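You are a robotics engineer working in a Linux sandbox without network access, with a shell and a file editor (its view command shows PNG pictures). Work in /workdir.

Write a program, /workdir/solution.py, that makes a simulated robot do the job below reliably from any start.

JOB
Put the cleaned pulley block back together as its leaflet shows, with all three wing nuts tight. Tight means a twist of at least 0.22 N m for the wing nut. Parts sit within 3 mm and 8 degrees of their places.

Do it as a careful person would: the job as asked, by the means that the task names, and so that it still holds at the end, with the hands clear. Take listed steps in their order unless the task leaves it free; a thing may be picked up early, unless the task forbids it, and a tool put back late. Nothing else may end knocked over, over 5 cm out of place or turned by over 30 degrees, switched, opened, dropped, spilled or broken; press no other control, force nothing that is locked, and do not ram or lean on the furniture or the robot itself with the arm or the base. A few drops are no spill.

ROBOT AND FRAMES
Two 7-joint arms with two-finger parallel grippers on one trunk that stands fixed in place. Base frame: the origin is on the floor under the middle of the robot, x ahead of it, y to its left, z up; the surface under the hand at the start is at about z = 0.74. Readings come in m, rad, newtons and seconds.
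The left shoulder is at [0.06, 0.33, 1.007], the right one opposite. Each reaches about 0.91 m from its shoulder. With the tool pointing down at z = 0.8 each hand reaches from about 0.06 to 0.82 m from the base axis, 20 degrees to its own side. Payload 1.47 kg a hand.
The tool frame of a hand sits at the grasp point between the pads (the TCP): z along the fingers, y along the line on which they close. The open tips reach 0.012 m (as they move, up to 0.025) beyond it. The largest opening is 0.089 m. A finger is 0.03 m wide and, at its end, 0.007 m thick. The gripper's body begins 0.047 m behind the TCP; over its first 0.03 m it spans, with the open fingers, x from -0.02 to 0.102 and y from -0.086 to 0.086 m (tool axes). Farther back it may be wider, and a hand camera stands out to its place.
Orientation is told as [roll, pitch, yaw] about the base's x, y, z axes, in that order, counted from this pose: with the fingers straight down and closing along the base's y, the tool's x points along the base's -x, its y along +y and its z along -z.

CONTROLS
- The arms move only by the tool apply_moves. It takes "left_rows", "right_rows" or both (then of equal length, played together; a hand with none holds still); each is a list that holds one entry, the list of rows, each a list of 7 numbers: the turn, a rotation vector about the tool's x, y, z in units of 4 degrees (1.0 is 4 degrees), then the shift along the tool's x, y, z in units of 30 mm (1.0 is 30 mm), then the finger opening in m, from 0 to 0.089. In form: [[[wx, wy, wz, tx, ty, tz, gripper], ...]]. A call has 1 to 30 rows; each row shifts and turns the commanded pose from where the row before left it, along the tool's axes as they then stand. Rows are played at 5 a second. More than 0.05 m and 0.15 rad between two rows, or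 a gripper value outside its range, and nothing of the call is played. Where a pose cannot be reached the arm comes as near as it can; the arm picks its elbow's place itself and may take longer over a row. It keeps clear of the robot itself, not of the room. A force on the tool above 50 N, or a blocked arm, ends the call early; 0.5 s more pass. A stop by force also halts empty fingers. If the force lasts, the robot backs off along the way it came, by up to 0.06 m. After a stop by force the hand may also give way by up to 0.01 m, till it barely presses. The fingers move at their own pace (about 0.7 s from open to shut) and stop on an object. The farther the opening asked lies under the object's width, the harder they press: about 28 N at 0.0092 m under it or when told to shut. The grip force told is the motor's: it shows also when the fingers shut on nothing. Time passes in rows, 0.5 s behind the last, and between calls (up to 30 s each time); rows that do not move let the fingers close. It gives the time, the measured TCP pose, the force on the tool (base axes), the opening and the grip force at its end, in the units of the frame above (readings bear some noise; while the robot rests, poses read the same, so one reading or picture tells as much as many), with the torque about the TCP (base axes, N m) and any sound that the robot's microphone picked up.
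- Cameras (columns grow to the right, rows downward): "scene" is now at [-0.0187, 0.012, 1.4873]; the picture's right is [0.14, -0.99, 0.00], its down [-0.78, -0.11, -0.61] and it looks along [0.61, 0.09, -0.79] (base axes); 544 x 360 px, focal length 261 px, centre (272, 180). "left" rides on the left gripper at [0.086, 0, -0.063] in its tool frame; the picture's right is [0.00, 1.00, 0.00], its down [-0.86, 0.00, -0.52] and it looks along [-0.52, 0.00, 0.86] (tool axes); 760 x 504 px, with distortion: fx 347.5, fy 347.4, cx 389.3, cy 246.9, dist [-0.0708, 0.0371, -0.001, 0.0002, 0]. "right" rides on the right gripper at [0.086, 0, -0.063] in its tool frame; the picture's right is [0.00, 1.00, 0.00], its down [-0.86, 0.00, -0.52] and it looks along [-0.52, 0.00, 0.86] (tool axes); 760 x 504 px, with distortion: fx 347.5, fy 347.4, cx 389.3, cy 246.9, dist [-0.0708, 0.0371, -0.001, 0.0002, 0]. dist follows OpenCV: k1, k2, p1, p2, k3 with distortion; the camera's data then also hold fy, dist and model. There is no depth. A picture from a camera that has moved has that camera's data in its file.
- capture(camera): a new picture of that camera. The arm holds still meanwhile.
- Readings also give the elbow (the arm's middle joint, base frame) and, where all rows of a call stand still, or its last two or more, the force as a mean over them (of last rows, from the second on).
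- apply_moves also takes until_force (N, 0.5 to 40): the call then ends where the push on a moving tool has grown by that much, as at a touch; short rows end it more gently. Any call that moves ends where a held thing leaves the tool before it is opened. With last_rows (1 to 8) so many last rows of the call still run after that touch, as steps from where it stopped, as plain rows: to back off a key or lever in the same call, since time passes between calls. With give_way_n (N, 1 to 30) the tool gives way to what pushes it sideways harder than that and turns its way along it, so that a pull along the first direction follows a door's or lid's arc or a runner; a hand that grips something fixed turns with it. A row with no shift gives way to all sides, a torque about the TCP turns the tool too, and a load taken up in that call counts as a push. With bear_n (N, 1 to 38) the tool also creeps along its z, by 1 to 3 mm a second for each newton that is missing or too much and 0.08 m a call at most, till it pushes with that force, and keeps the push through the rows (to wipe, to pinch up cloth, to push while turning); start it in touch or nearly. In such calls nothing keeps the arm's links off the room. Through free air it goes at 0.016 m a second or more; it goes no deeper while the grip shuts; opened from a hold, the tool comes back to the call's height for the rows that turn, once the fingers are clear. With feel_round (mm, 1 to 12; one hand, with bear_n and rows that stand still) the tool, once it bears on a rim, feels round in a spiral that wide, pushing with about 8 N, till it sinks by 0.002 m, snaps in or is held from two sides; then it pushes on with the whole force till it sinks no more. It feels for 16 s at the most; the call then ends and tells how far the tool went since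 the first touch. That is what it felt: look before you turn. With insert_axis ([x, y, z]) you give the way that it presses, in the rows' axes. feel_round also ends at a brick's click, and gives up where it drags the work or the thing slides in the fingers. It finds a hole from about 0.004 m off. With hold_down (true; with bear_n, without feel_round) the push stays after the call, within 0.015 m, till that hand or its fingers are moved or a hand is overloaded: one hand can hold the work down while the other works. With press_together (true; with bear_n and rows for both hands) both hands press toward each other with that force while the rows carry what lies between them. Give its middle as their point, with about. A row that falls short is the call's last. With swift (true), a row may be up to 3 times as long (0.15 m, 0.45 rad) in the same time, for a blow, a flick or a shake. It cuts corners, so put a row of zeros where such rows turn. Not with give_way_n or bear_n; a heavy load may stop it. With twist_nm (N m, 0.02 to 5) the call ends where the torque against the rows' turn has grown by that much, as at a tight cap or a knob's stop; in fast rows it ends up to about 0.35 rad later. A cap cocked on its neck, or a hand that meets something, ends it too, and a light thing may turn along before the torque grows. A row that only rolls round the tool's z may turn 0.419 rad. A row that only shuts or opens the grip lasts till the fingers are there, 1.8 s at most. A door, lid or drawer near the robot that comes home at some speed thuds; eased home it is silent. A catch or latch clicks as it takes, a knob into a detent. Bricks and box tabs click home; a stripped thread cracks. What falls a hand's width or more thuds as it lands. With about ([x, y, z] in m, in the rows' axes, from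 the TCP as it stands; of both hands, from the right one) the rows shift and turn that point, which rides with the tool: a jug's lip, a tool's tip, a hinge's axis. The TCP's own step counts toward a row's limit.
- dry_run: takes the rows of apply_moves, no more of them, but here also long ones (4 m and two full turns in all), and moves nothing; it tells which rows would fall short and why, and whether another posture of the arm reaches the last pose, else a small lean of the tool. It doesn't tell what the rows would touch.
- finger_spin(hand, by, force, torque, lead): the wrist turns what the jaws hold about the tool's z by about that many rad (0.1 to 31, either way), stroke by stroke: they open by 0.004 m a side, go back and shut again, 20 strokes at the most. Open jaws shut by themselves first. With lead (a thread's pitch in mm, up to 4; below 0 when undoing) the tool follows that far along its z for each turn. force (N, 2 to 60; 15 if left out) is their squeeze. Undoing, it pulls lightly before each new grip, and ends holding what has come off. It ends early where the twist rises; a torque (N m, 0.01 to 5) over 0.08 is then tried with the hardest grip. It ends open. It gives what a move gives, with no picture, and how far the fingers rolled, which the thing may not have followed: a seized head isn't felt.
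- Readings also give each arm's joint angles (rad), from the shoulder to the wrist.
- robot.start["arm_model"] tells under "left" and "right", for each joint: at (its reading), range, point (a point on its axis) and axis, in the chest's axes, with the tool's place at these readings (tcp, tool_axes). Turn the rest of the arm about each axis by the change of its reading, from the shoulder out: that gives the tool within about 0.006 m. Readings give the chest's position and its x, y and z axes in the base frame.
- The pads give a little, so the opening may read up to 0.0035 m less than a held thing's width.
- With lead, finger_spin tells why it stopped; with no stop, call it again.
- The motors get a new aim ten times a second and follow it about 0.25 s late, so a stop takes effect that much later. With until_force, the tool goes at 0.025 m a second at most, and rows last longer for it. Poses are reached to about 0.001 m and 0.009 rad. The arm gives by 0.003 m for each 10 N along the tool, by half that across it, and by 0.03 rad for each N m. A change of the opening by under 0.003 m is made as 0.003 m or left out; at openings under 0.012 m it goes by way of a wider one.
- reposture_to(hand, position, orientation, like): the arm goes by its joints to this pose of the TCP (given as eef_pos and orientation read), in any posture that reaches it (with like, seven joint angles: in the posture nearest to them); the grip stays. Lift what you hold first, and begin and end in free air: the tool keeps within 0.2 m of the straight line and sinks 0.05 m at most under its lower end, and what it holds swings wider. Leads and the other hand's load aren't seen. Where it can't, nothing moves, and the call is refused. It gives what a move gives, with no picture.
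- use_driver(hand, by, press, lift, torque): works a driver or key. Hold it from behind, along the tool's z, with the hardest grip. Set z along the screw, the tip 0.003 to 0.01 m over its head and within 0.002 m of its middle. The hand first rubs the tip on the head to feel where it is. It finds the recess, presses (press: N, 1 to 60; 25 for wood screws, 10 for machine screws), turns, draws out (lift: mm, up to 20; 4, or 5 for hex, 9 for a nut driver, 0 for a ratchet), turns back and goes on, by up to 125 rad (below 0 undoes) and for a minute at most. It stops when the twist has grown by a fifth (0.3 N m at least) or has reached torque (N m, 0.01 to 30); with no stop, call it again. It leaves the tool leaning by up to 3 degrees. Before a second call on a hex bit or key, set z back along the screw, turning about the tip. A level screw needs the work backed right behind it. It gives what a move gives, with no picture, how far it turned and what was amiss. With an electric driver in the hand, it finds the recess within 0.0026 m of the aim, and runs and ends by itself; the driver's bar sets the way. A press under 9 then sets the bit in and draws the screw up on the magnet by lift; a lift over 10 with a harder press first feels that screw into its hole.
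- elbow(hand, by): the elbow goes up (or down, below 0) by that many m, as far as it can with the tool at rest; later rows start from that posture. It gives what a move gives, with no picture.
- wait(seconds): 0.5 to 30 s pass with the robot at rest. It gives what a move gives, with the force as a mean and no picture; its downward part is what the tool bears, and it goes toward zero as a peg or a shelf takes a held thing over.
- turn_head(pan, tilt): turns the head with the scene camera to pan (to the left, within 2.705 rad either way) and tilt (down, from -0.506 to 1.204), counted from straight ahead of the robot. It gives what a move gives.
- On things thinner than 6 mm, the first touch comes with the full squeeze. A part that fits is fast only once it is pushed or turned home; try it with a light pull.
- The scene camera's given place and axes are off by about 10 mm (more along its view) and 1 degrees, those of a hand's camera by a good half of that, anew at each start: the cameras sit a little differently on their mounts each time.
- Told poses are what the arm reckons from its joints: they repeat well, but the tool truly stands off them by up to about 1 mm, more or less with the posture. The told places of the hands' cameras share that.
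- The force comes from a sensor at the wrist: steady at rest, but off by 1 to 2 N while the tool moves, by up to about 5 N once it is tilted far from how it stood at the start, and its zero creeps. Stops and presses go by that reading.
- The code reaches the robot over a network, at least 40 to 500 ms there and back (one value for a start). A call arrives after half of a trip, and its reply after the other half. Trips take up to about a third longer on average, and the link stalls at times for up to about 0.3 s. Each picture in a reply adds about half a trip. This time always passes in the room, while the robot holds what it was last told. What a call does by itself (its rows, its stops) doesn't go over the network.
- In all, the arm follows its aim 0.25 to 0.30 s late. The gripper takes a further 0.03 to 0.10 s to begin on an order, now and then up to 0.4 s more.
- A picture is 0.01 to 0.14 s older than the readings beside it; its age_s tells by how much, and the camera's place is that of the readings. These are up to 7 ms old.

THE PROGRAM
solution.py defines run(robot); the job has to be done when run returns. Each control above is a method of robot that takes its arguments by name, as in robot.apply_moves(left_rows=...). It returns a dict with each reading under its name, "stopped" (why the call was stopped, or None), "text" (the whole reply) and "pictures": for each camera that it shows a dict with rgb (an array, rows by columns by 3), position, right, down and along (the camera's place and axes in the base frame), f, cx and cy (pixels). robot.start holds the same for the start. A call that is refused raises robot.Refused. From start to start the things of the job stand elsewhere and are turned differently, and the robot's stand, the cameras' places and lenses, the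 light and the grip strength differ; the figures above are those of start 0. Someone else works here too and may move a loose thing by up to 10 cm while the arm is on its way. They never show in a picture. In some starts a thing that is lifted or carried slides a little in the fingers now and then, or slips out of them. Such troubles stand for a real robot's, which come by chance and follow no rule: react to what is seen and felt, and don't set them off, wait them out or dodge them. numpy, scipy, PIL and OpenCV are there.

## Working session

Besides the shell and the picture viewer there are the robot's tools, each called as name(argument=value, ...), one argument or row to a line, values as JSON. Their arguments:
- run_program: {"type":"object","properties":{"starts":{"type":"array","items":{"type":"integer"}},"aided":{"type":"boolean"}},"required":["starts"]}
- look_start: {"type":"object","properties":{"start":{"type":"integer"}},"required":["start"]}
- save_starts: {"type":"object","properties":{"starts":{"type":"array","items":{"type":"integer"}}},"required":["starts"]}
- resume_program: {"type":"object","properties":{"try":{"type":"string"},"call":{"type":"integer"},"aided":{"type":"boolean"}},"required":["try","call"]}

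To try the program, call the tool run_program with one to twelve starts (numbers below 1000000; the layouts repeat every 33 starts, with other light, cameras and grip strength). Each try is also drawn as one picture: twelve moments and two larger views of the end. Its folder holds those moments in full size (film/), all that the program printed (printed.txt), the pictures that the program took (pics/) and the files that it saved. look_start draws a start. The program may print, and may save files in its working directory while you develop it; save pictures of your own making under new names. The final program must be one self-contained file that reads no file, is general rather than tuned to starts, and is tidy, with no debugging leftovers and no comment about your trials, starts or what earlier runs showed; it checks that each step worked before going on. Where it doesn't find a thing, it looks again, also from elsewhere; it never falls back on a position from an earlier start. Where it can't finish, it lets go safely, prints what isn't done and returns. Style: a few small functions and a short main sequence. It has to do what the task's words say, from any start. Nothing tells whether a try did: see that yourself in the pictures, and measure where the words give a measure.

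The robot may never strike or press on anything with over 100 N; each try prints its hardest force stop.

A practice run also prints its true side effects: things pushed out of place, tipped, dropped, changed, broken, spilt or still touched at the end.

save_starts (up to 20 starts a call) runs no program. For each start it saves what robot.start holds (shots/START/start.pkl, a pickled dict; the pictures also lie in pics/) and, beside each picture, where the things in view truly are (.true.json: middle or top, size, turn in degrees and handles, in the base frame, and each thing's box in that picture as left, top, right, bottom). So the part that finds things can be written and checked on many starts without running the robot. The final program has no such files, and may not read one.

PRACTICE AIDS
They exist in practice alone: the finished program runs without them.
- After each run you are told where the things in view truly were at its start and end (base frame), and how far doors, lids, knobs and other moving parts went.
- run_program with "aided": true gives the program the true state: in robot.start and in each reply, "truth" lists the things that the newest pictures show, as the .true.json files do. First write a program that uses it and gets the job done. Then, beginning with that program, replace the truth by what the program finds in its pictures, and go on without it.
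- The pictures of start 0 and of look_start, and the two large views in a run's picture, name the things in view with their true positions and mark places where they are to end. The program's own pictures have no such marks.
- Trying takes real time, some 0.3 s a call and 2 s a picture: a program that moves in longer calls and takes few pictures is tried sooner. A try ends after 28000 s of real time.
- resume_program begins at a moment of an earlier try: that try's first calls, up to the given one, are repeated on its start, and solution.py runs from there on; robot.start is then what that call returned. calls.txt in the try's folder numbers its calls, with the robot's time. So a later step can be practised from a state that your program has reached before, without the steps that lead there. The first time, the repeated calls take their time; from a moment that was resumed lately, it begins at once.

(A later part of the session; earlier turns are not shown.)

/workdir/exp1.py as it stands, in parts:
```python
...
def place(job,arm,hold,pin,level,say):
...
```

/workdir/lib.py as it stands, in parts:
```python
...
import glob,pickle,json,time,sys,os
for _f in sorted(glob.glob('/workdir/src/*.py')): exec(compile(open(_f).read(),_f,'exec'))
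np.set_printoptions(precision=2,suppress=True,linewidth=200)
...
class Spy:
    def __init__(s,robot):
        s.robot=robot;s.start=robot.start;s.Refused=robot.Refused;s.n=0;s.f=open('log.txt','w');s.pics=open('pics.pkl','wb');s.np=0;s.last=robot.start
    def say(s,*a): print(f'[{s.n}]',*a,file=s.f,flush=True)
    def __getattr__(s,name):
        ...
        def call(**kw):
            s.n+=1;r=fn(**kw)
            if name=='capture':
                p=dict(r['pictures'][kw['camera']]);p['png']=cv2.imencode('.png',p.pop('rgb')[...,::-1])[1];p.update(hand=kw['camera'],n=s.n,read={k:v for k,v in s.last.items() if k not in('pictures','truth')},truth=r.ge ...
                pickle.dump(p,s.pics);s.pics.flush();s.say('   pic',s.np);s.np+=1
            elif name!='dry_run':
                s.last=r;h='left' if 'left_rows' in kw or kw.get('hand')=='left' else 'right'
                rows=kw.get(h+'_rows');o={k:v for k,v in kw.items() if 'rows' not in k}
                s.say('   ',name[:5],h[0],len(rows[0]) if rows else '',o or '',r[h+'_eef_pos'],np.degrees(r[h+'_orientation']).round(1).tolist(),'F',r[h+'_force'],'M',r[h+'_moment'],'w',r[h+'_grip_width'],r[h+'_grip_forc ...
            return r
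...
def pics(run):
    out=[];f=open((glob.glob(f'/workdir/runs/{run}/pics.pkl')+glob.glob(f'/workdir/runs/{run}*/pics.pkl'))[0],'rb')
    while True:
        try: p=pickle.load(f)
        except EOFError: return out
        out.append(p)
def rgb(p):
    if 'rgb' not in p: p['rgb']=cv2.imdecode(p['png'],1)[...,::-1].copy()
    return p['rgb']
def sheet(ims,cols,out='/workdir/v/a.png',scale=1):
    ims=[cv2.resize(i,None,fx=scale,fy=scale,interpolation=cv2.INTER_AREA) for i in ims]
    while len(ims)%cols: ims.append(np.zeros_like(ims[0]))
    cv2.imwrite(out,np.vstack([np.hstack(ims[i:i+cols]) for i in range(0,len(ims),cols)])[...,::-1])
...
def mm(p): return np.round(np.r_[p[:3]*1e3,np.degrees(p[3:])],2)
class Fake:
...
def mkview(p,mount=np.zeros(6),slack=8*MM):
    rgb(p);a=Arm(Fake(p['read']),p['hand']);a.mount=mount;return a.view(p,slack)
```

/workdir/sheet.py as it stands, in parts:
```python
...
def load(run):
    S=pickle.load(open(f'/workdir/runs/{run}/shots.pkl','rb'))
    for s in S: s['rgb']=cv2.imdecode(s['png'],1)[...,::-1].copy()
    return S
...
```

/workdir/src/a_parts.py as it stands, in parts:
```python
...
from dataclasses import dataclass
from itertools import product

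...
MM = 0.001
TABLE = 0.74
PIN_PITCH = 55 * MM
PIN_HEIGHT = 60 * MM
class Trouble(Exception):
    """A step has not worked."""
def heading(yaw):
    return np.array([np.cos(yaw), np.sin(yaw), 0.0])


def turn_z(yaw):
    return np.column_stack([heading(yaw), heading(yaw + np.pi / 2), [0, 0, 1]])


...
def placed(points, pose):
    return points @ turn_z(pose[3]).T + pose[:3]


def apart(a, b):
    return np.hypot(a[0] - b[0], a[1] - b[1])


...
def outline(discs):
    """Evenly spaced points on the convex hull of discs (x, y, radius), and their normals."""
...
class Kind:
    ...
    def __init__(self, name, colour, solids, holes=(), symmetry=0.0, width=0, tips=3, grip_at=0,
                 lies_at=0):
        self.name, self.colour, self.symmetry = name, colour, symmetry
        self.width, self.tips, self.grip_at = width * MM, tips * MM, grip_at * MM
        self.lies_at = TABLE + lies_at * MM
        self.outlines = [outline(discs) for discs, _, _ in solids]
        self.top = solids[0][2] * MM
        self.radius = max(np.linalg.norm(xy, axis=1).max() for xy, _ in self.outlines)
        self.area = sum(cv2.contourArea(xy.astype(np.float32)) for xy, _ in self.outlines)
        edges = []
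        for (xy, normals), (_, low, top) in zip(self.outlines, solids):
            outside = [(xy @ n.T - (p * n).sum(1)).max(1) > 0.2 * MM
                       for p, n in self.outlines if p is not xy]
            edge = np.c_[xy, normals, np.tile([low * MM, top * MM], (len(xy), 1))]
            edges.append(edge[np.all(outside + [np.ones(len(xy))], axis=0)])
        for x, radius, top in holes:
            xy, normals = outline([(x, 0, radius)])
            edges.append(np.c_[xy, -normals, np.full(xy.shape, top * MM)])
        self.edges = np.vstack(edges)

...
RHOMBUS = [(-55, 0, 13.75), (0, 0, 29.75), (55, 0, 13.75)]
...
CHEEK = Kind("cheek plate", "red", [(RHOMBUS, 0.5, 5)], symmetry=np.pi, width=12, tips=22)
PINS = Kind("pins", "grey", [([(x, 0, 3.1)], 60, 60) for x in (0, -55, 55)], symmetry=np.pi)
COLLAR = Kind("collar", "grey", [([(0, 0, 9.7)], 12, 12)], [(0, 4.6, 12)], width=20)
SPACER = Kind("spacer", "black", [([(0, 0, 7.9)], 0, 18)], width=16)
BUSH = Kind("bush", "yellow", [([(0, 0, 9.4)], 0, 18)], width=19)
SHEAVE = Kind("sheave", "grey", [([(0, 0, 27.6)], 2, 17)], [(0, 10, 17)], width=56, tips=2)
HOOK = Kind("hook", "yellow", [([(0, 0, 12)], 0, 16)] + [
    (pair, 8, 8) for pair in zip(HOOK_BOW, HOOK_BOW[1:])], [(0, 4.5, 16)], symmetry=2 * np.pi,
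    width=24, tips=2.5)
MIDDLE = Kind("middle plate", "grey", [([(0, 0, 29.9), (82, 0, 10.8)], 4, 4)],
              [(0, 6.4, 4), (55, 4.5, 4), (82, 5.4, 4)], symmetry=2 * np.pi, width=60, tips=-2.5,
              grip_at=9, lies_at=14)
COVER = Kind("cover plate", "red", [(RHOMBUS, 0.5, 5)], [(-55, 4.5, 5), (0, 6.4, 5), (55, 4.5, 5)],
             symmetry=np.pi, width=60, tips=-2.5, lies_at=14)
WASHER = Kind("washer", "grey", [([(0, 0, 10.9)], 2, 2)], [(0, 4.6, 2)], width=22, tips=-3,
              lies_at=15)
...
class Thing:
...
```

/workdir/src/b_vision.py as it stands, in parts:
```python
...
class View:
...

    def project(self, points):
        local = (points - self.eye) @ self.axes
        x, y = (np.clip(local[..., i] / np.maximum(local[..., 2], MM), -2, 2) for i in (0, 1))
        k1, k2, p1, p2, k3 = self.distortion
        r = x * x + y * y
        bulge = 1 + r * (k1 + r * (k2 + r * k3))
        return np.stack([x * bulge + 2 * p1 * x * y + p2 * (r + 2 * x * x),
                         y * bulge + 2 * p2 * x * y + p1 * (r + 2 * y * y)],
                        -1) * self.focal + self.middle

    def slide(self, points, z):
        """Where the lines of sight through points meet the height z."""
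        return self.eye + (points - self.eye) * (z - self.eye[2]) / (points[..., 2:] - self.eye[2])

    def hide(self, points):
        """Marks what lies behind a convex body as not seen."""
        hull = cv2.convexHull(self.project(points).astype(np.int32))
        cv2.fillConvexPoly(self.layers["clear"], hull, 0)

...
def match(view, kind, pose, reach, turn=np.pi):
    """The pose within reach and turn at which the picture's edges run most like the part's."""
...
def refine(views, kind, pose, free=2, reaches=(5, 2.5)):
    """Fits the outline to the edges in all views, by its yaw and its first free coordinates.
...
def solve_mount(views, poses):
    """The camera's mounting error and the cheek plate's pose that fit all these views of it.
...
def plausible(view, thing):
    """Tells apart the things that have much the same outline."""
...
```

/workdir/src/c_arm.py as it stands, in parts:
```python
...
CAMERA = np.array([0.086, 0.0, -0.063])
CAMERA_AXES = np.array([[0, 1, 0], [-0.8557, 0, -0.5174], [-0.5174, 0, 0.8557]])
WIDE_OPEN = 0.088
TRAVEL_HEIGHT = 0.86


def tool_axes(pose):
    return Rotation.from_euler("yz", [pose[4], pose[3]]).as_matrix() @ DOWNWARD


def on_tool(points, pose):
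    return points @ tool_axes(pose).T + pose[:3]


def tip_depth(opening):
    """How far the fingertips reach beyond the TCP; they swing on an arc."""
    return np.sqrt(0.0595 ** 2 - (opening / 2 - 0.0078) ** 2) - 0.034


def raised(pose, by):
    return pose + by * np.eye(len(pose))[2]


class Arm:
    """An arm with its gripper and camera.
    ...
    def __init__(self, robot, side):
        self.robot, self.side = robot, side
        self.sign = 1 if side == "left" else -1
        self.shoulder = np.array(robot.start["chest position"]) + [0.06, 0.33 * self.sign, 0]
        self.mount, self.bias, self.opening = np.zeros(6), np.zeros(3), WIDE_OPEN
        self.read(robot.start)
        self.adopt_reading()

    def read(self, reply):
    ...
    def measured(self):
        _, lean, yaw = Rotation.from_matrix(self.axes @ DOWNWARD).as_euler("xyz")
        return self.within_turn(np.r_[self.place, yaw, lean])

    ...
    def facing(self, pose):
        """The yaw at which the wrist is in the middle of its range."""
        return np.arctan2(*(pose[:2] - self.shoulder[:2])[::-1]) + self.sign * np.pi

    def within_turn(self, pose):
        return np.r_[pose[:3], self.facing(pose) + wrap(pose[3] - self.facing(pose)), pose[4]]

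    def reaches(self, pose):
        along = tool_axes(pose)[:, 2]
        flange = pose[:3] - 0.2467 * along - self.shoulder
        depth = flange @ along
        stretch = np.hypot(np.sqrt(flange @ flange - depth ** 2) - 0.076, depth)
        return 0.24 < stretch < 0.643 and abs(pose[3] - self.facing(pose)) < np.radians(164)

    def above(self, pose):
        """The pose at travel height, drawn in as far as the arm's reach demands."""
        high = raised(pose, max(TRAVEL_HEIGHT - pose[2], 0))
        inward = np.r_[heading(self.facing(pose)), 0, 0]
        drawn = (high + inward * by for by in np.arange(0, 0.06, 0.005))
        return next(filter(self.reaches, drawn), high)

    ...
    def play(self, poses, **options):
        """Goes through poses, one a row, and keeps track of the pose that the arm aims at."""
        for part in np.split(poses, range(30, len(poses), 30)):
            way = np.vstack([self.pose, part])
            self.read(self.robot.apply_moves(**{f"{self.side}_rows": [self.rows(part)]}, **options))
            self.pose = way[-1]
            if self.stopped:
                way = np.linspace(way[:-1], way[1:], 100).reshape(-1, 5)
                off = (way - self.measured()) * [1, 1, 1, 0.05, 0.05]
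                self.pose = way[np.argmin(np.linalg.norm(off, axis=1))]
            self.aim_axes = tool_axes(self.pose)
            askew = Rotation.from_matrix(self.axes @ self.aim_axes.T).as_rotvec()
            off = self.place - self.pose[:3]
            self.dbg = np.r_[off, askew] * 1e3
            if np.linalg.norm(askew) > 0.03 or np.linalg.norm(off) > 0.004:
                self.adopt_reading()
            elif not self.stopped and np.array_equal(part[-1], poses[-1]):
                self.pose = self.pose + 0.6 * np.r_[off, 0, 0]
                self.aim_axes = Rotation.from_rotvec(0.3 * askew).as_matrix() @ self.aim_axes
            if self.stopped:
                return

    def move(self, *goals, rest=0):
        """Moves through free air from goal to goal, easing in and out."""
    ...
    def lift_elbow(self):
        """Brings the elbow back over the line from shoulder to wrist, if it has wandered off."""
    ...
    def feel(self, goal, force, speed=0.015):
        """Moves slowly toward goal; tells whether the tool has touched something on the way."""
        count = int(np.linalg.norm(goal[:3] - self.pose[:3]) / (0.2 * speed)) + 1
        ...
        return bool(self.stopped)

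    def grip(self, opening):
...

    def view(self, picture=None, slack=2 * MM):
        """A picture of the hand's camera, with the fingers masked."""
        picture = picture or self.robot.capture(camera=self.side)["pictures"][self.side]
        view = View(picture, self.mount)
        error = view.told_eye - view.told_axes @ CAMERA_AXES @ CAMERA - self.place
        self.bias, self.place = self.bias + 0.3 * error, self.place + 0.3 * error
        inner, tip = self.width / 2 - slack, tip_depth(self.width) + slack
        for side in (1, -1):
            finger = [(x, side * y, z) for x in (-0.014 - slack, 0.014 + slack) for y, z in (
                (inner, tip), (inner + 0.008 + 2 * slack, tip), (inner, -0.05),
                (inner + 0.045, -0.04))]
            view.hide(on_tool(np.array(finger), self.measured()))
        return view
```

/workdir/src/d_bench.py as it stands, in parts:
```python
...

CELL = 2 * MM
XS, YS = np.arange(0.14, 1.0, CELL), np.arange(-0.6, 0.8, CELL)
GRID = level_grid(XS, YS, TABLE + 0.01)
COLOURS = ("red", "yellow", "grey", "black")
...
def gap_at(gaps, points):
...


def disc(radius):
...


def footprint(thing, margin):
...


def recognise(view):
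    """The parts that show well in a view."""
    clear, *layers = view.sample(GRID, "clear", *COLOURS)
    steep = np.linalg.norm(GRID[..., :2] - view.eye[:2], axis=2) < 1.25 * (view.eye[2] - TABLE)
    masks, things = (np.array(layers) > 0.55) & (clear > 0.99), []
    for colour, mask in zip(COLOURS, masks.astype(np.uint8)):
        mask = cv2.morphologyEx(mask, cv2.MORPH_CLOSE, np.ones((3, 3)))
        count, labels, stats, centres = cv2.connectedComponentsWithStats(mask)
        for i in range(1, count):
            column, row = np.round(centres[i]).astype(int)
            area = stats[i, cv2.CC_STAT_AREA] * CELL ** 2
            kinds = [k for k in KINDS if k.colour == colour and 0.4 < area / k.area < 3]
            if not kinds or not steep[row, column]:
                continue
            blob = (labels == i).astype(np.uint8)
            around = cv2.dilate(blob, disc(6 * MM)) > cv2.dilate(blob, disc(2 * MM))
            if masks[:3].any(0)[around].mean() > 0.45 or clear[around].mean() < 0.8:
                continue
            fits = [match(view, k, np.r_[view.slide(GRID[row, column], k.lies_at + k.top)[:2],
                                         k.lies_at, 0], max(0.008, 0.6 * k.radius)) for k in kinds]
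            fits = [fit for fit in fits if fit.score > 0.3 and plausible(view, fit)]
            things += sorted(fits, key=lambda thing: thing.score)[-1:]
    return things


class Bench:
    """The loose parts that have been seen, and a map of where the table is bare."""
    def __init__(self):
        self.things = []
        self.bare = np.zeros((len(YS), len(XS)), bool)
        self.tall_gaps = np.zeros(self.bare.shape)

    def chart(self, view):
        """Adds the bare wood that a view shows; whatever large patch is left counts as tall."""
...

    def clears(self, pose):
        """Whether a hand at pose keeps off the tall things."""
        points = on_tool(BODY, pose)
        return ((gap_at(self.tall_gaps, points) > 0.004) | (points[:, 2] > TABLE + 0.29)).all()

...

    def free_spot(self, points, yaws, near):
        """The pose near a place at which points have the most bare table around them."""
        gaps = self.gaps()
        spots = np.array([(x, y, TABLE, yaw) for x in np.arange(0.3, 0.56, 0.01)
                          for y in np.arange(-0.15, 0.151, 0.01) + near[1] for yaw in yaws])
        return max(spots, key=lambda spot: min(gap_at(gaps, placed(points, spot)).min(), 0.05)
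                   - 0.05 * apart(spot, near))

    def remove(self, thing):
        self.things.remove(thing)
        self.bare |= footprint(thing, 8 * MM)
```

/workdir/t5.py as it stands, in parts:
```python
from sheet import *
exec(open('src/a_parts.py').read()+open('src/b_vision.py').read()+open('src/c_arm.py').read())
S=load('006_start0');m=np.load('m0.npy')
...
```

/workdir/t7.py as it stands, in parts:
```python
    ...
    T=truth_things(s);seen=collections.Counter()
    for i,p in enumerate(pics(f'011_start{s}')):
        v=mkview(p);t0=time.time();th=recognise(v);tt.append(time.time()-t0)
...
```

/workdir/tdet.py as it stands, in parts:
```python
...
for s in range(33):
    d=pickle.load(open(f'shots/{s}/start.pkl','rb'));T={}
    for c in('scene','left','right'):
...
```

```bash
cd /workdir && python3 - <<'E'
s=open('src/b_vision.py').read()
s+='''

def locate(view, kind, near, reach=0.015):
    """The part that a close view shows near a pose, on its rack or on the table, or None."""
    fits = []
    for z in {kind.lies_at, TABLE}:
        guess = view.slide(raised(near, kind.top)[:3], z + kind.top)
        rough = match(view, kind, np.r_[guess[:2], z, near[3]], reach)
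        fine = refine([view], kind, rough.pose)
        LOG("locate", kind.name, z, round(rough.score, 2), round(fine.score, 2), mm(fine.pose), plausible(view, fine))
        if rough.score > kind.sure and fine.score > 0.45 and plausible(view, fine):
            fits.append(Thing(kind, fine.pose, rough.score + fine.score + 0.05 * (z == kind.lies_at)))
    return max(fits, key=lambda thing: thing.score, default=None)
'''
open('src/b_vision.py','w').write(s)
s=open('src/a_parts.py').read()
s=s.replace('''        self.top = solids[0][2] * MM
''','''        self.top, self.sure = solids[0][2] * MM, 0.6 if symmetry else 0.8
''')
s=s.replace('''def apart(a, b):''','''def raised(pose, by):
    return pose + by * np.eye(len(pose))[2]


def apart(a, b):''')
open('src/a_parts.py','w').write(s)
s=open('src/c_arm.py').read()
s=s.replace('''def raised(pose, by):
    return pose + by * np.eye(len(pose))[2]


''','')
s=s.replace("            self.dbg = np.r_[off, askew] * 1e3\n","")
s=s.replace("self.pose + 0.6 * np.r_[off, 0, 0]","self.pose + 0.3 * np.r_[off, 0, 0]")
s=s.replace('''np.zeros(6), np.zeros(3), WIDE_OPEN
''','''np.zeros(6), np.zeros(3), WIDE_OPEN
        self.hold = None
''')
s=s.replace('''    def view(self, picture''','''    def holds(self):
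        return self.hold is not None and abs(self.width - self.hold.kind.width) < 3.5 * MM

    def view(self, picture''')
open('src/c_arm.py','w').write(s)
s=open('src/d_bench.py').read()
s=s.replace("fit.score > 0.3 and plausible","fit.score > fit.kind.sure and plausible")
s=s.replace('''    def clears(self, pose):''','''    def note(self, view):
        """Takes in a view; of several sightings at one place the best and steepest counts."""
        self.chart(view)
        for thing in recognise(view):
            thing.score -= 0.2 * apart(thing.pose, view.eye)
            rivals = [t for t in self.things if apart(t.pose, thing.pose) < 0.02]
            if all(thing.score > rival.score for rival in rivals):
                self.things = [t for t in self.things if t not in rivals] + [thing]
        washers = [t.pose for t in self.things if t.kind is WASHER]
        for a, b in combinations(washers, 2):
            if abs(apart(a, b) - RACK_PITCH) < 5 * MM:
                self.peg_yaw = np.arctan2(*(a - b)[1::-1]) + np.pi / 2

    def clears(self, pose):''')
s=s.replace("        self.things = []\n","        self.things, self.peg_yaw = [], 0.0\n")
s=s.replace('''        self.things.remove(thing)
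        self.bare |= footprint(thing, 8 * MM)''','''        self.things.remove(thing)
        self.bare |= footprint(thing, 8 * MM) & (thing.pose[2] == TABLE)''')
s=s.replace("CELL = 2 * MM\n","CELL = 2 * MM\nRACK_PITCH = 55 * MM\n")
open('src/d_bench.py','w').write(s)
s=open('src/a_parts.py').read()
s=s.replace("from itertools import product","from itertools import combinations, product")
open('src/a_parts.py','w').write(s)
E
cat > src/e_job.py <<'E'


# ---------------------------------------------------------------- the job

LOOK_HEIGHT = 0.21
LEANS = np.radians([0, 15, 25, 35, 45, 55, -15, -25])
WORK_SITE = np.array([0.43, 0.0])
SWEEPS = [((0.46, 0.64), (-0.04, 0.13, 0.3), (0.04, -0.13)),
          ((0.34, 0.55, 0.7), (0.04, 0.22, 0.42), (-0.04, -0.24))]
HOOK_PIN, MIDDLE_PIN, TIE_PIN = 1, 0, -1
LEAFLET = [  # part, its pin, height of its underside over the table in mm
    (COLLAR, HOOK_PIN, 5), (SPACER, TIE_PIN, 5), (BUSH, MIDDLE_PIN, 5), (SHEAVE, MIDDLE_PIN, 5),
    (HOOK, HOOK_PIN, 17), (MIDDLE, MIDDLE_PIN, 23),
    (COLLAR, HOOK_PIN, 33), (SPACER, TIE_PIN, 27), (BUSH, MIDDLE_PIN, 27), (SHEAVE, MIDDLE_PIN, 27),
    (COVER, MIDDLE_PIN, 45),
    (WASHER, HOOK_PIN, 50), (WASHER, MIDDLE_PIN, 50), (WASHER, TIE_PIN, 50)]


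@dataclass
class Hold:
    """How a part sits in a hand: its pose as seen from the upright hand, and the hand's lean."""
    kind: Kind
    offset: np.ndarray
    lean: float
    origin: np.ndarray

    @classmethod
    def planned(cls, thing, turn, lean):
        kind = thing.kind
        contact = np.array([-np.sign(lean) * 0.007, 0, tip_depth(kind.width)])
        contact = on_tool(contact, np.r_[0, 0, 0, 0, lean])
        rise = max(kind.tips, TABLE - thing.pose[2]) + 0.004 * abs(np.sin(lean))
        offset = np.r_[contact - turn_z(turn) @ [kind.grip_at, 0, rise], turn]
        return cls(kind, offset, lean, thing.pose)

    def hand(self, pose):
        yaw = pose[3] - self.offset[3]
        return np.r_[pose[:3] - turn_z(yaw) @ self.offset[:3], yaw, self.lean]

    def part(self, hand):
        return np.r_[placed(self.offset[:3], hand), hand[3] + self.offset[3]]

    def settle(self, hand, pose):
        """Takes note of where the part really is; the jaws centre it between them."""
        along, _, up = turn_z(-hand[3]) @ (pose[:3] - hand[:3])
        self.offset = np.r_[along, 0, up, pose[3] - hand[3] if self.kind.symmetry else 0]


class Job:
    def __init__(self, robot):
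        self.arms = [Arm(robot, "left"), Arm(robot, "right")]
        self.bench = Bench()
        self.block = None
        for arm in self.arms:
            self.bench.chart(arm.view(robot.start["pictures"][arm.side], slack=8 * MM))

    # getting about

    def allows(self, arm, pose):
        return arm.reaches(pose) and self.bench.clears(pose)

    def park(self, arm):
        goal = np.array([0.42, 0.44 * arm.sign, 1.02, arm.sign * np.pi / 2, 0])
        if np.abs(arm.pose - goal).max() > 0.01:
            self.travel(arm, goal, alone=False)

    def travel(self, arm, goal, alone=True):
        """Takes a hand up, over and down to goal, with the other hand out of its way."""
        if alone:
            self.park(self.arms[arm is self.arms[0]])
        if not arm.hold:
            arm.lift_elbow()
        route = [arm.above(arm.pose), arm.above(goal)]
        if not all(self.allows(arm, pose) for pose in np.linspace(*route, 20)[1:-1]):
            middle = np.mean(route, axis=0)[:3].clip(max=[0.45, 0.35, 2])
            route[1:1] = [np.r_[middle, pose[3:]] for pose in route]
        arm.move(*route, goal, rest=1)

    # looking

    def look(self, arm, point, yaw, height=LOOK_HEIGHT):
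        """A view of a point of the table, from as nearly straight above as can be."""
        inward = heading(arm.facing(point))
        for back, turn, lean in product((0, 0.03, 0.06, 0.1, 0.15), np.radians(
                [0, 30, -30, 60, -60, 90, -90, 135, -135, 180]), np.radians([20, 35, 50, 0])):
            eye = np.r_[point[:2], TABLE + height] + back * inward
            axes = tool_axes(np.r_[eye, yaw + turn, lean])
            pose = arm.within_turn(np.r_[eye - axes @ CAMERA, yaw + turn, lean])
            right, down, along = CAMERA_AXES @ axes.T @ (np.r_[point[:2], TABLE] - eye)
            if -0.4 < down / along < 0.12 and abs(right / along) < 0.7 and self.allows(arm, pose):
                self.travel(arm, pose)
                return arm.view()
        raise Trouble("found no pose to look from")

    def without_block(self, view):
        """The view with the parts that are already on the pins masked."""
        if self.block is not None:
            for discs, top in (RHOMBUS, 0.072), ([(-82, 0, 12), (0, 0, 30), (112, 0, 25)], 0.035):
                xy = outline(discs)[0]
                points = np.vstack([np.c_[xy, np.full(len(xy), z)] for z in (0.02, top)])
                view.hide(placed(points, self.block))
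        return view

    def survey(self, xs, *ys):
        """Looks the table over, each hand from its own side."""
        for arm, row in zip(self.arms, ys):
            arm.opening = WIDE_OPEN
            for i, y in enumerate(row):
                for x in xs[::(-1) ** i]:
                    pose = np.array([x, y + arm.sign * CAMERA[0], 0.98, arm.sign * np.pi / 2, 0])
                    pose = arm.within_turn(pose)
                    if self.allows(arm, pose):
                        self.travel(arm, pose)
                        self.bench.note(self.without_block(arm.view(slack=8 * MM)))
        LOG("survey", [(t.kind.name, *mm(t.pose)[:2].round().tolist(), round(t.score, 2)) for t in self.bench.things])

    def calibrate(self, arm, pose):
        """Works out the camera's mounting error from views of the cheek plate all round."""
        views, poses, arm.opening = [], [], WIDE_OPEN
        for i, turn in enumerate(np.radians([-140, -100, -60, -20, 20, 60, 100, 140]) * arm.sign):
            yaw = arm.facing(pose) + turn
            aside = heading(yaw + np.pi / 2) * (0, 0.06, 0, -0.06)[i % 4]
            views.append(self.look(arm, pose[:3] + aside, yaw, (0.2, 0.28)[i % 2]))
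            rough = match(views[-1], CHEEK, pose, 0.03, 0.2)
            poses.append(refine(views[-1:], CHEEK, rough.pose, 3, (8, 5, 2.5)).pose)
        arm.mount, pose = solve_mount(views, poses)
        LOG("mount", arm.side, arm.mount * 1e3, mm(pose))
        return pose

    def inspect(self, thing):
        """Has the hand that would take a thing look at it closely; drops it from the list if wrong."""
        kind, pose = thing.kind, thing.pose
        arm, hold = self.plan_grasp(thing, self.arms)
        arm.opening = WIDE_OPEN
        centre = placed(np.r_[kind.edges[:, :2].mean(0), 0], pose)
        view = self.without_block(self.look(arm, centre, hold.hand(pose)[3]))
        seen = locate(view, kind, pose)
        self.bench.note(view)
        self.bench.things = [t for t in self.bench.things if t is not thing and not (
            apart(t.pose, (seen or thing).pose) < 0.02 and (seen or t.kind is kind))]
        self.bench.things += [seen] * bool(seen)
        return seen and (arm, seen)

    def find(self, kind):
        """A loose part of this kind, and the arm that has just seen it."""
        sweeps = list(SWEEPS)
        for _ in range(12):
            things = [thing for thing in self.bench.things if thing.kind is kind]
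            if not things and not sweeps:
                break
            if not things:
                self.survey(*sweeps.pop(0))
            elif found := self.inspect(max(things, key=lambda thing: thing.score)):
                return found
        raise Trouble(f"no {kind.name} is to be seen")

    def see_block(self, arm, yaw):
        """Finds the pins anew, looking past what the hand holds; returns the view."""
        aside = heading(yaw + np.pi / 2) * (0.04 + 0.4 * (arm.hold.kind.radius if arm.hold else 0))
        for attempt in range(4):
            points = [self.block[:3] + side * aside + 0.012 * heading(yaw) for side in (1, -1)]
            points.sort(key=lambda point: abs(apart(point, arm.shoulder) - 0.5))
            view = self.look(arm, points[attempt % 2], yaw, 0.24)
            rough = match(view, PINS, self.block, 0.012, 0.15)
            if rough.score < 0.5:
                rough = match(view, PINS, self.block, 0.12)
            fine = refine([view], PINS, rough.pose, 2, (2.5, 2))
            LOG("block", mm(fine.pose - self.block), round(rough.score, 2), round(fine.score, 2))
            if rough.score > 0.5 and fine.score > 0.5:
                moved, self.block = apart(fine.pose, self.block), fine.pose
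                if moved < 0.015:
                    return view
        raise Trouble("the pins are not to be seen")

    # picking up and putting down

    def plan_grasp(self, thing, arms):
        """The arm and the hold that take a thing with the least lean and room for the fingers.

        For a plate that is out of reach, the hold is the one that draws it nearer.
        """
        kind, gaps, plans = thing.kind, self.bench.gaps(thing), []
        turns = np.radians([0, 180] if kind.symmetry else np.arange(0, 360, 15))
        if kind is WASHER and thing.pose[2] > TABLE:
            turns = thing.pose[3] - self.bench.peg_yaw + np.radians([0, 180, 12, -12, 168, 192])
        if kind in (MIDDLE, COVER):
            turns = np.radians([0, 180, 90, 270])
        reach = kind.width / 2 + 0.013
        fingers = np.array([(x, y * s, 0.02) for x in (-0.014, 0, 0.014)
                            for y in (reach - 0.007, reach) for s in (1, -1)])
        for arm, turn, lean in product(arms, turns, LEANS):
            hold = Hold.planned(thing, turn, lean)
            hand = arm.within_turn(hold.hand(thing.pose))
            if self.allows(arm, hand) and self.allows(arm, raised(hand, 0.035)):
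                room = gap_at(gaps, on_tool(fingers, hand)).min()
                cost = (abs(lean) + (lean != 0) + 50 * max(0.012 - room, 0)
                        + apart(hand, arm.shoulder) + 0.03 * abs(abs(hand[3]) - np.pi / 2))
                plans.append((cost, arm, hold))
        if not plans:
            raise Trouble(f"no hand reaches the {kind.name}")
        return min(plans, key=lambda plan: plan[0])[1:]

    def pick(self, arm, thing, hold):
        kind, hand = thing.kind, arm.within_turn(hold.hand(thing.pose))
        arm.opening = min(kind.width + 0.012, WIDE_OPEN)
        self.travel(arm, raised(hand, 0.045 if kind is CHEEK else 0.03))
        still = match(arm.view(), kind, thing.pose, 3 * MM, 0.05)
        LOG("hover", kind.name, arm.side, np.degrees(hold.lean), round(still.score, 2), mm(still.pose - thing.pose))
        if still.score < 0.35:
            raise Trouble(f"the {kind.name} has been moved")
        if arm.feel(hand, 6, 0.024):
            LOG("touch", mm(arm.measured() - hand))
            if arm.place[2] > hand[2] + 4 * MM:
                raise Trouble(f"the fingers have met something over the {kind.name}")
            arm.move(raised(arm.pose, tip_depth(kind.width) - tip_depth(arm.width) + 0.5 * MM))
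        arm.grip(0)
        hold.settle(arm.measured(), thing.pose)
        arm.hold = hold
        LOG("gripped", arm.width, mm(arm.measured() - hand))
        if not arm.holds():
            raise Trouble(f"the jaws have not closed on the {kind.name}")
        self.bench.remove(thing)
        arm.move(raised(arm.pose, 0.035))

    def release(self, arm, rise):
        arm.grip(arm.width + 0.008)
        arm.hold = None
        arm.move(arm.above(arm.pose) if rise is None else raised(arm.pose, rise), rest=1)

    def put_down(self, arm, poses):
        """Sets the held part down at the one of these poses that suits the wrist best."""
        hold = arm.hold
        hand = arm.handiest([hold.hand(pose) for pose in poses])
        self.travel(arm, raised(hand, 0.025))
        arm.feel(raised(hand, -4 * MM), 4)
        pose = hold.part(arm.measured())
        self.release(arm, 0.045)
        return Thing(hold.kind, np.r_[pose[:2], poses[0][2], pose[3]], 3.0)

    def take(self, kind):
        """Picks up a part; one that is reached only with a leaning hand is first brought nearer."""
        for _ in range(3):
            arm, thing = self.find(kind)
            arm, hold = self.plan_grasp(thing, [arm])
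            self.pick(arm, thing, hold)
            if hold.lean == 0 or kind in (CHEEK, WASHER):
                return arm
            near = np.r_[0.45, np.clip(arm.place[1], -0.2, 0.3)]
            spot = self.bench.free_spot(np.pad(kind.edges[:, :2], ((0, 0), (0, 1))), [thing.pose[3]], near, self.block)
            self.bench.things.append(self.put_down(arm, [spot]))
        raise Trouble(f"can't get an upright hold of the {kind.name}")

    def let_go(self):
        """Puts back what a hand still holds, and draws both hands up."""
        for arm in self.arms:
            if arm.holds():
                self.bench.things.append(self.put_down(arm, [arm.hold.origin]))
            elif arm.hold:
                self.bench.things.append(Thing(arm.hold.kind, np.r_[arm.place[:2], TABLE, 0], 3.0))
                self.release(arm, None)

    # putting together

    def set_up_block(self):
        """Brings the cheek plate to a clear place in reach of both hands and calibrates on it."""
        cheek = max((t for t in self.bench.things if t.kind is CHEEK), key=lambda t: t.score)
        cheek.pose = self.calibrate(self.plan_grasp(cheek, self.arms)[0], cheek.pose)
        arm = self.take(CHEEK)
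        line = np.outer(np.arange(-0.08, 0.12, 0.02), [1, 0, 0])
        site = self.bench.free_spot(line, np.radians([0, 90, 180, 270]), WORK_SITE, None)
        self.put_down(arm, [site, site + [0, 0, 0, np.pi]])
        for arm in (arm, self.arms[arm is self.arms[0]]):
            site = self.calibrate(arm, site)
        self.block = site

    def over_pin(self, arm, pin, height):
        """The pose of the hand that has its part in line with a pin, at a height over the table."""
        hold, kind = arm.hold, arm.hold.kind
        spot = placed(np.array([pin * PIN_PITCH, 0, height]), self.block)
        yaws = self.block[3] + np.pi * (kind is MIDDLE) + np.arange(0, 2 * np.pi, kind.symmetry or np.pi)
        return arm.handiest([hold.hand(np.r_[spot, yaw]) for yaw in yaws])

    def check_hold(self, arm, view):
        """Measures in a view where the part sits between the fingers."""
        hold, hand = arm.hold, arm.measured()
        view.turn(hand[:3], tool_axes(np.r_[hand[:4], hold.lean]) @ tool_axes(hand).T)
        view.layers["clear"][:] = 1
        arm.hide_fingers(view, np.r_[hand[:4], hold.lean], 0.5 * MM)
        expected = hold.part(hand)
        rough = match(view, hold.kind, expected, 4 * MM, 0.1)
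        fine = refine([view], hold.kind, rough.pose)
        LOG("in hand", mm(np.r_[turn_z(-hand[3]) @ (rough.pose - expected)[:3], rough.pose[3] - expected[3]]), round(rough.score, 2),
            mm(np.r_[turn_z(-hand[3]) @ (fine.pose - expected)[:3], fine.pose[3] - expected[3]]), round(fine.score, 2))

    def put_on(self, arm, pin, level):
        kind = arm.hold.kind
        self.check_hold(arm, self.see_block(arm, self.over_pin(arm, pin, level)[3]))
        self.travel(arm, self.over_pin(arm, pin, PIN_HEIGHT + 0.012))
        seat = self.over_pin(arm, pin, level)
        arm.feel(self.over_pin(arm, pin, PIN_HEIGHT + 0.003), 4, 0.02)
        if not arm.feel(self.over_pin(arm, pin, max(PIN_HEIGHT - 0.008, level)), 4, 0.012):
            arm.feel(raised(seat, -3 * MM), 5, 0.02)
        LOG("seat", kind.name, arm.stopped, mm(arm.measured() - seat), arm.force)
        if arm.place[2] - seat[2] > max(-kind.tips, 0) + 3 * MM or not arm.holds():
            raise Trouble(f"the {kind.name} has not gone down on its pin")
        pose = arm.hold.part(seat)
        self.release(arm, PIN_HEIGHT + 0.02 - level)
        shown = match(arm.view(), kind, pose, 3 * MM, 0.2)
        LOG("on", round(shown.score, 2), mm(shown.pose - pose))

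    def fit(self, kind, pin, level):
        self.put_on(self.take(kind), pin, level * MM)

    def persist(self, step, *details):
        """Does a step, starting over when it doesn't work."""
        for tries_left in reversed(range(5)):
            try:
                return step(*details)
            except Trouble as trouble:
                LOG("TROUBLE", trouble)
                self.let_go()
                if not tries_left:
                    raise
E
python3 - <<'E'
s=open('/workdir/src/c_arm.py').read()
i=s.index("        inner, tip = self.width / 2 - slack")
s=s[:i]+'''        self.hide_fingers(view, self.measured(), slack)
        return view

    def hide_fingers(self, view, pose, slack):
        inner, tip = self.width / 2 - slack, tip_depth(self.width) + slack
        for side in (1, -1):
            finger = [(x, side * y, z) for x in (-0.014 - slack, 0.014 + slack) for y, z in (
                (inner, tip), (inner + 0.008 + 2 * slack, tip), (inner, -0.05),
                (inner + 0.045, -0.04))]
            view.hide(on_tool(np.array(finger), pose))
'''
s=s.replace('''    def reaches(self, pose):''','''    def handiest(self, poses):
        """Of these poses, the one that turns the wrist least."""
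        return min(map(self.within_turn, poses), key=lambda pose: abs(pose[3] - self.facing(pose)))

    def reaches(self, pose):''')
open('/workdir/src/c_arm.py','w').write(s)
s=open('/workdir/src/b_vision.py').read()
s=s.replace('''    def project(self, points):''','''    def turn(self, pivot, rotation):
        self.eye, self.axes = pivot + rotation @ (self.eye - pivot), rotation @ self.axes

    def project(self, points):''')
open('/workdir/src/b_vision.py','w').write(s)
s=open('/workdir/src/d_bench.py').read()
s=s.replace('''    def free_spot(self, points, yaws, near):
        """The pose near a place at which points have the most bare table around them."""
        gaps = self.gaps()
''','''    def free_spot(self, points, yaws, near, block):
        """The pose near a place at which points have the most bare table around them."""
        gaps = self.gaps()
        if block is not None:
            gaps = np.minimum(gaps, np.linalg.norm(GRID[..., :2] - block[:2], axis=2) - 0.15)
''')
open('/workdir/src/d_bench.py','w').write(s)
s=open('/workdir/lib.py').read()
s=s.replace('for _f in sorted','_log=[print]\ndef LOG(*a): _log[0](*a)\nfor _f in sorted')
s=s.replace("s.last=robot.start\n","s.last=robot.start;_log[0]=s.say\n")
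open('/workdir/lib.py','w').write(s)
E
cat lg
```

```text
#!/bin/bash
grep -v '^\[[0-9]*\]    ' /workdir/runs/$1*/log.txt
```

```bash
cd /workdir && python3 - <<'E'
s=open('src/e_job.py').read()
s=s.replace("rise = max(kind.tips, TABLE - thing.pose[2]) + 0.004","rise = max(kind.tips, TABLE + 0.3 * MM - thing.pose[2]) + 0.004")
s=s.replace("pose[3] - hand[3] if self.kind.symmetry else 0]","pose[3] - hand[3]]")
s=s.replace('''        yaws = self.block[3] + np.pi * (kind is MIDDLE) + np.arange(0, 2 * np.pi, kind.symmetry or np.pi)
        return arm.handiest([hold.hand(np.r_[spot, yaw]) for yaw in yaws])''','''        yaw = self.block[3] + (np.pi * (kind is MIDDLE) if kind.symmetry else hold.offset[3])
        turns = np.arange(0, 2 * np.pi, kind.symmetry or np.pi)
        return arm.handiest([hold.hand(np.r_[spot, yaw + turn]) for turn in turns])''')
s=s.replace('''        if kind in (MIDDLE, COVER):
            turns = np.radians([0, 180, 90, 270])
''','')
s=s.replace('''        """The arm and the hold that take a thing with the least lean and room for the fingers.

        For a plate that is out of reach, the hold is the one that draws it nearer.
        """''','''        """The arm and the hold that take a thing with the least lean and room for the fingers.

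        If there is no such hold, it is None and the arm is the nearest.
        """''')
s=s.replace("product(arms, turns, LEANS):","product(arms, turns, [0] if kind is COVER else LEANS):")
s=s.replace('''        if not plans:
            raise Trouble(f"no hand reaches the {kind.name}")
''','''        plans += [(10 + apart(thing.pose, arm.shoulder), arm, None) for arm in arms]
''')
s=s.replace("self.look(arm, centre, hold.hand(pose)[3]))","self.look(arm, centre, hold.hand(pose)[3] if hold else arm.facing(pose)))")
s=s.replace("min(kind.width + 0.012, WIDE_OPEN)","kind.width + (0.03 if kind is CHEEK else 0.012)")
s=s.replace("thing.pose, 3 * MM, 0.05)","thing.pose, (arm.opening - kind.width) / 3, 0.05)")
s=s.replace('''            arm, hold = self.plan_grasp(thing, [arm])
            self.pick(arm, thing, hold)
''','''            arm, hold = self.plan_grasp(thing, [arm])
            if not hold:
                self.draw_nearer(arm, thing)
                continue
            self.pick(arm, thing, hold)
''')
s=s.replace('''    def take(self, kind):''','''    def draw_nearer(self, arm, thing):
        """Hooks the fingertips behind a cover plate that is out of reach and draws it in."""
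        if thing.kind is not COVER:
            raise Trouble(f"no hand reaches the {thing.kind.name}")
        arm.opening = 0.02
        yaw = arm.handiest([np.r_[thing.pose + [0, 0, 0, s * np.pi / 2], 0] for s in (1, -1)])[3]
        behind = raised(thing.pose[:3], 1.5 * MM) - heading(yaw) * (COVER.width / 2 + 0.01)
        corner = np.array([-FINGER_HALF_WIDTH, 0, tip_depth(arm.opening)])
        hands = [np.r_[behind - on_tool(corner, np.r_[0, 0, 0, yaw, lean]), yaw, lean]
                 for lean in np.radians([25, 35, 45, 55, 62])]
        hands = [h for h in hands if self.allows(arm, h) and self.allows(arm, raised(h, 0.02))]
        if not hands:
            raise Trouble("no hand reaches behind the cover plate")
        self.travel(arm, raised(hands[0], 0.02))
        if not arm.feel(hands[0], 4):
            arm.feel(hands[0] + np.r_[0.095 * heading(yaw), 0, 0], 10, 0.024)
            thing.pose = thing.pose + np.r_[arm.place[:2] - hands[0][:2], 0, 0] * 0.93
        LOG("drawn", np.degrees(hands[0][4]), mm(arm.measured() - hands[0]), arm.stopped)
        arm.move(arm.above(arm.pose))

    def take(self, kind):''')
s=s.replace('''        cheek = max((t for t in self.bench.things if t.kind is CHEEK), key=lambda t: t.score)
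        cheek.pose = self.calibrate(self.plan_grasp(cheek, self.arms)[0], cheek.pose)
''','')
s=s.replace('''        self.put_down(arm, [site, site + [0, 0, 0, np.pi]])
''','''        self.bench.things.append(self.put_down(arm, [site, site + [0, 0, 0, np.pi]]))
''')
s=s.replace('''        self.block = site
''','''        self.block = site
        self.bench.things = [thing for thing in self.bench.things if thing.kind is not CHEEK]
''')
open('src/e_job.py','w').write(s)
s=open('src/c_arm.py').read()
s=s.replace("WIDE_OPEN = 0.088\n","WIDE_OPEN = 0.088\nFINGER_HALF_WIDTH = 0.011\n")
open('src/c_arm.py','w').write(s)
s=open('src/b_vision.py').read()
s=s.replace("if rough.score > kind.sure and fine.score > 0.45 and","if rough.score > kind.sure and (fine.score > 0.55 or kind.symmetry) and")
open('src/b_vision.py','w').write(s)
s=open('lib.py').read()
s+='''
def save_state(job,spy,tag=''):
    def th(t): return (KINDS.index(t.kind),t.pose,t.score)
    arms=[{k:v for k,v in vars(a).items() if k not in('robot','hold')}|{'hold':a.hold and (KINDS.index(a.hold.kind),a.hold.offset,a.hold.lean,a.hold.origin)} for a in job.arms]
    B=job.bench;rest={k:v for k,v in vars(job).items() if k not in('arms','bench','robot')}
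    os.makedirs('st',exist_ok=True)
    pickle.dump((arms,[th(t) for t in B.things],np.packbits(B.bare),B.peg_yaw,rest),open(f'st/{spy.n}.pkl','wb'));spy.say('STATE',tag,'t',spy.last['time_s'])
def load_state(spy,run,n):
    arms,things,bare,peg,rest=pickle.load(open((glob.glob(f'/workdir/runs/{run}/st/{n}.pkl')+glob.glob(f'/workdir/runs/{run}*/st/{n}.pkl'))[0],'rb'))
    job=Job.__new__(Job);job.arms=[];job.bench=B=Bench();vars(job).update(rest);job.robot=spy
    for d in arms:
        a=Arm.__new__(Arm);vars(a).update(d);a.robot=spy;h=d['hold'];a.hold=h and Hold(KINDS[h[0]],*h[1:]);job.arms.append(a)
    B.things=[Thing(KINDS[k],p,s) for k,p,s in things];B.peg_yaw=peg;B.bare=np.unpackbits(bare)[:B.bare.size].reshape(B.bare.shape)>0
    tall=cv2.morphologyEx((~B.bare).astype(np.uint8),cv2.MORPH_OPEN,disc(0.04))>0
    B.tall_gaps=distance_transform_edt(~(tall&(XS>0.4)))*CELL
    if spy: spy.n=n
    return job
'''
open('lib.py','w').write(s)
E
cat > t10.py <<'E'
from lib import *
for s in (0,4,9,22,29,31,13,11):
    st=pickle.load(open(f'shots/{s}/start.pkl','rb'));job=Job(Fake(st))
    for p in pics(f'011_start{s}'): job.bench.note(mkview(p))
    out=[]
    for t in sorted(job.bench.things,key=lambda t:(KINDS.index(t.kind),-t.score)):
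        arm,h=job.plan_grasp(t,job.arms)
        out.append(f"{t.kind.name[:4]}{t.score:.2f}{arm.side[0]}"+('' if h and h.lean==0 else f"[{h and round(np.degrees(h.lean))} {t.pose[:2]}]"))
    print(s,round(np.degrees(job.bench.peg_yaw)),' '.join(out))
E
python3 t10.py
```

```text
0 5 chee0.94r coll0.98r coll0.92r[45 [ 0.89 -0.13]] spac0.95l spac0.93l bush0.88l bush0.87l shea0.95l shea0.93l hook0.97l midd0.97r cove0.92r wash0.98l[-15 [0.7  0.12]] wash0.97l[-15 [0.7  0.17]] wash0.96l[-15 [0.71 0.06]] wing0.88l wing0.84r wing0.82l
4 15 chee0.91l coll0.98r coll0.95r spac0.96r spac0.94l bush0.89r bush0.86l shea0.96l shea0.93l hook0.94l midd0.95r cove0.88r[None [ 0.79 -0.28]] wash0.97l[-15 [0.76 0.05]] wash0.96r[-25 [ 0.78 -0.01]] wash0.94l[-15 [0.75 0.11]] wing0.90r wing0.90r wing0.89l
9 6 chee0.92l coll0.96l coll0.95r spac0.94l spac0.94l bush0.88l bush0.86l shea0.94l shea0.91l hook0.92l[None [0.73 0.33]] midd0.95r[15 [ 0.74 -0.09]] cove0.68r[None [ 0.83 -0.13]] wash0.98l wash0.96l wash0.95l wing0.90l wing0.89r wing0.88r
22 1 chee0.92l coll0.99l coll0.94l spac0.96l spac0.95r[15 [ 0.72 -0.03]] bush0.91l[55 [0.79 0.14]] bush0.87l shea0.96l shea0.91l hook0.95l midd0.89r cove0.64r[None [ 0.84 -0.14]] wash0.97l wash0.96l wash0.95l wing0.91r wing0.90r wing0.86l
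29 7 chee0.81r coll0.98r coll0.92r[35 [ 0.85 -0.08]] spac0.95l spac0.93l bush0.92l[15 [0.75 0.05]] bush0.91l shea0.95l shea0.95l hook0.90l midd0.95r cove0.91r[None [ 0.79 -0.06]] wash0.97l wash0.96l wash0.95l wing0.88l wing0.86r wing0.81l
31 7 chee0.78l coll0.98r coll0.90r[45 [ 0.88 -0.08]] spac0.95l spac0.93l bush0.88l bush0.87l shea0.97l shea0.97l hook0.93l midd0.95r cove0.86r[None [ 0.76 -0.14]] wash0.98l wash0.97l wash0.95l wing0.91l wing0.90l wing0.87r
13 181 chee0.90l coll0.98r coll0.96r spac0.95l spac0.95l bush0.94l bush0.89l shea0.96l shea0.93l hook0.92r[45 [ 0.8  -0.11]] midd0.94r cove0.90r wash0.97l wash0.97l[-15 [0.73 0.01]] wash0.96l[-15 [0.73 0.07]] wing0.90r wing0.85l wing0.85l
11 -17 chee0.93l coll0.95l coll0.94l spac0.94l spac0.91l spac0.82r bush0.89l bush0.87l shea0.92l shea0.90l hook0.96l midd0.86r cove0.79r wash0.98l wash0.97l wash0.96l[-15 [0.74 0.25]] wing0.91l wing0.90r wing0.88l
```

```bash
cd /workdir && cat > t11.py <<'E'
from lib import *
ims=[]
for s in (0,9,4,11):
    st=pickle.load(open(f'shots/{s}/start.pkl','rb'));job=Job(Fake(st))
    for p in pics(f'011_start{s}'): job.bench.note(mkview(p))
    B=job.bench
    im=np.dstack([B.bare*150+(B.tall_gaps>0)*100]*3).astype(np.uint8)
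    for t in B.things: im[footprint(t,0)]=(255,0,0)
    ims.append(np.ascontiguousarray(im.transpose(1,0,2)[::-1,::-1]))
sheet(ims,2)
P=pics('011_start9');Q=pics('011_start0')
sheet([rgb(P[5]),rgb(P[2]),rgb(Q[2]),rgb(Q[1])],2,'/workdir/v/b.png')
E
python3 t11.py
```

```text
(no output)
```

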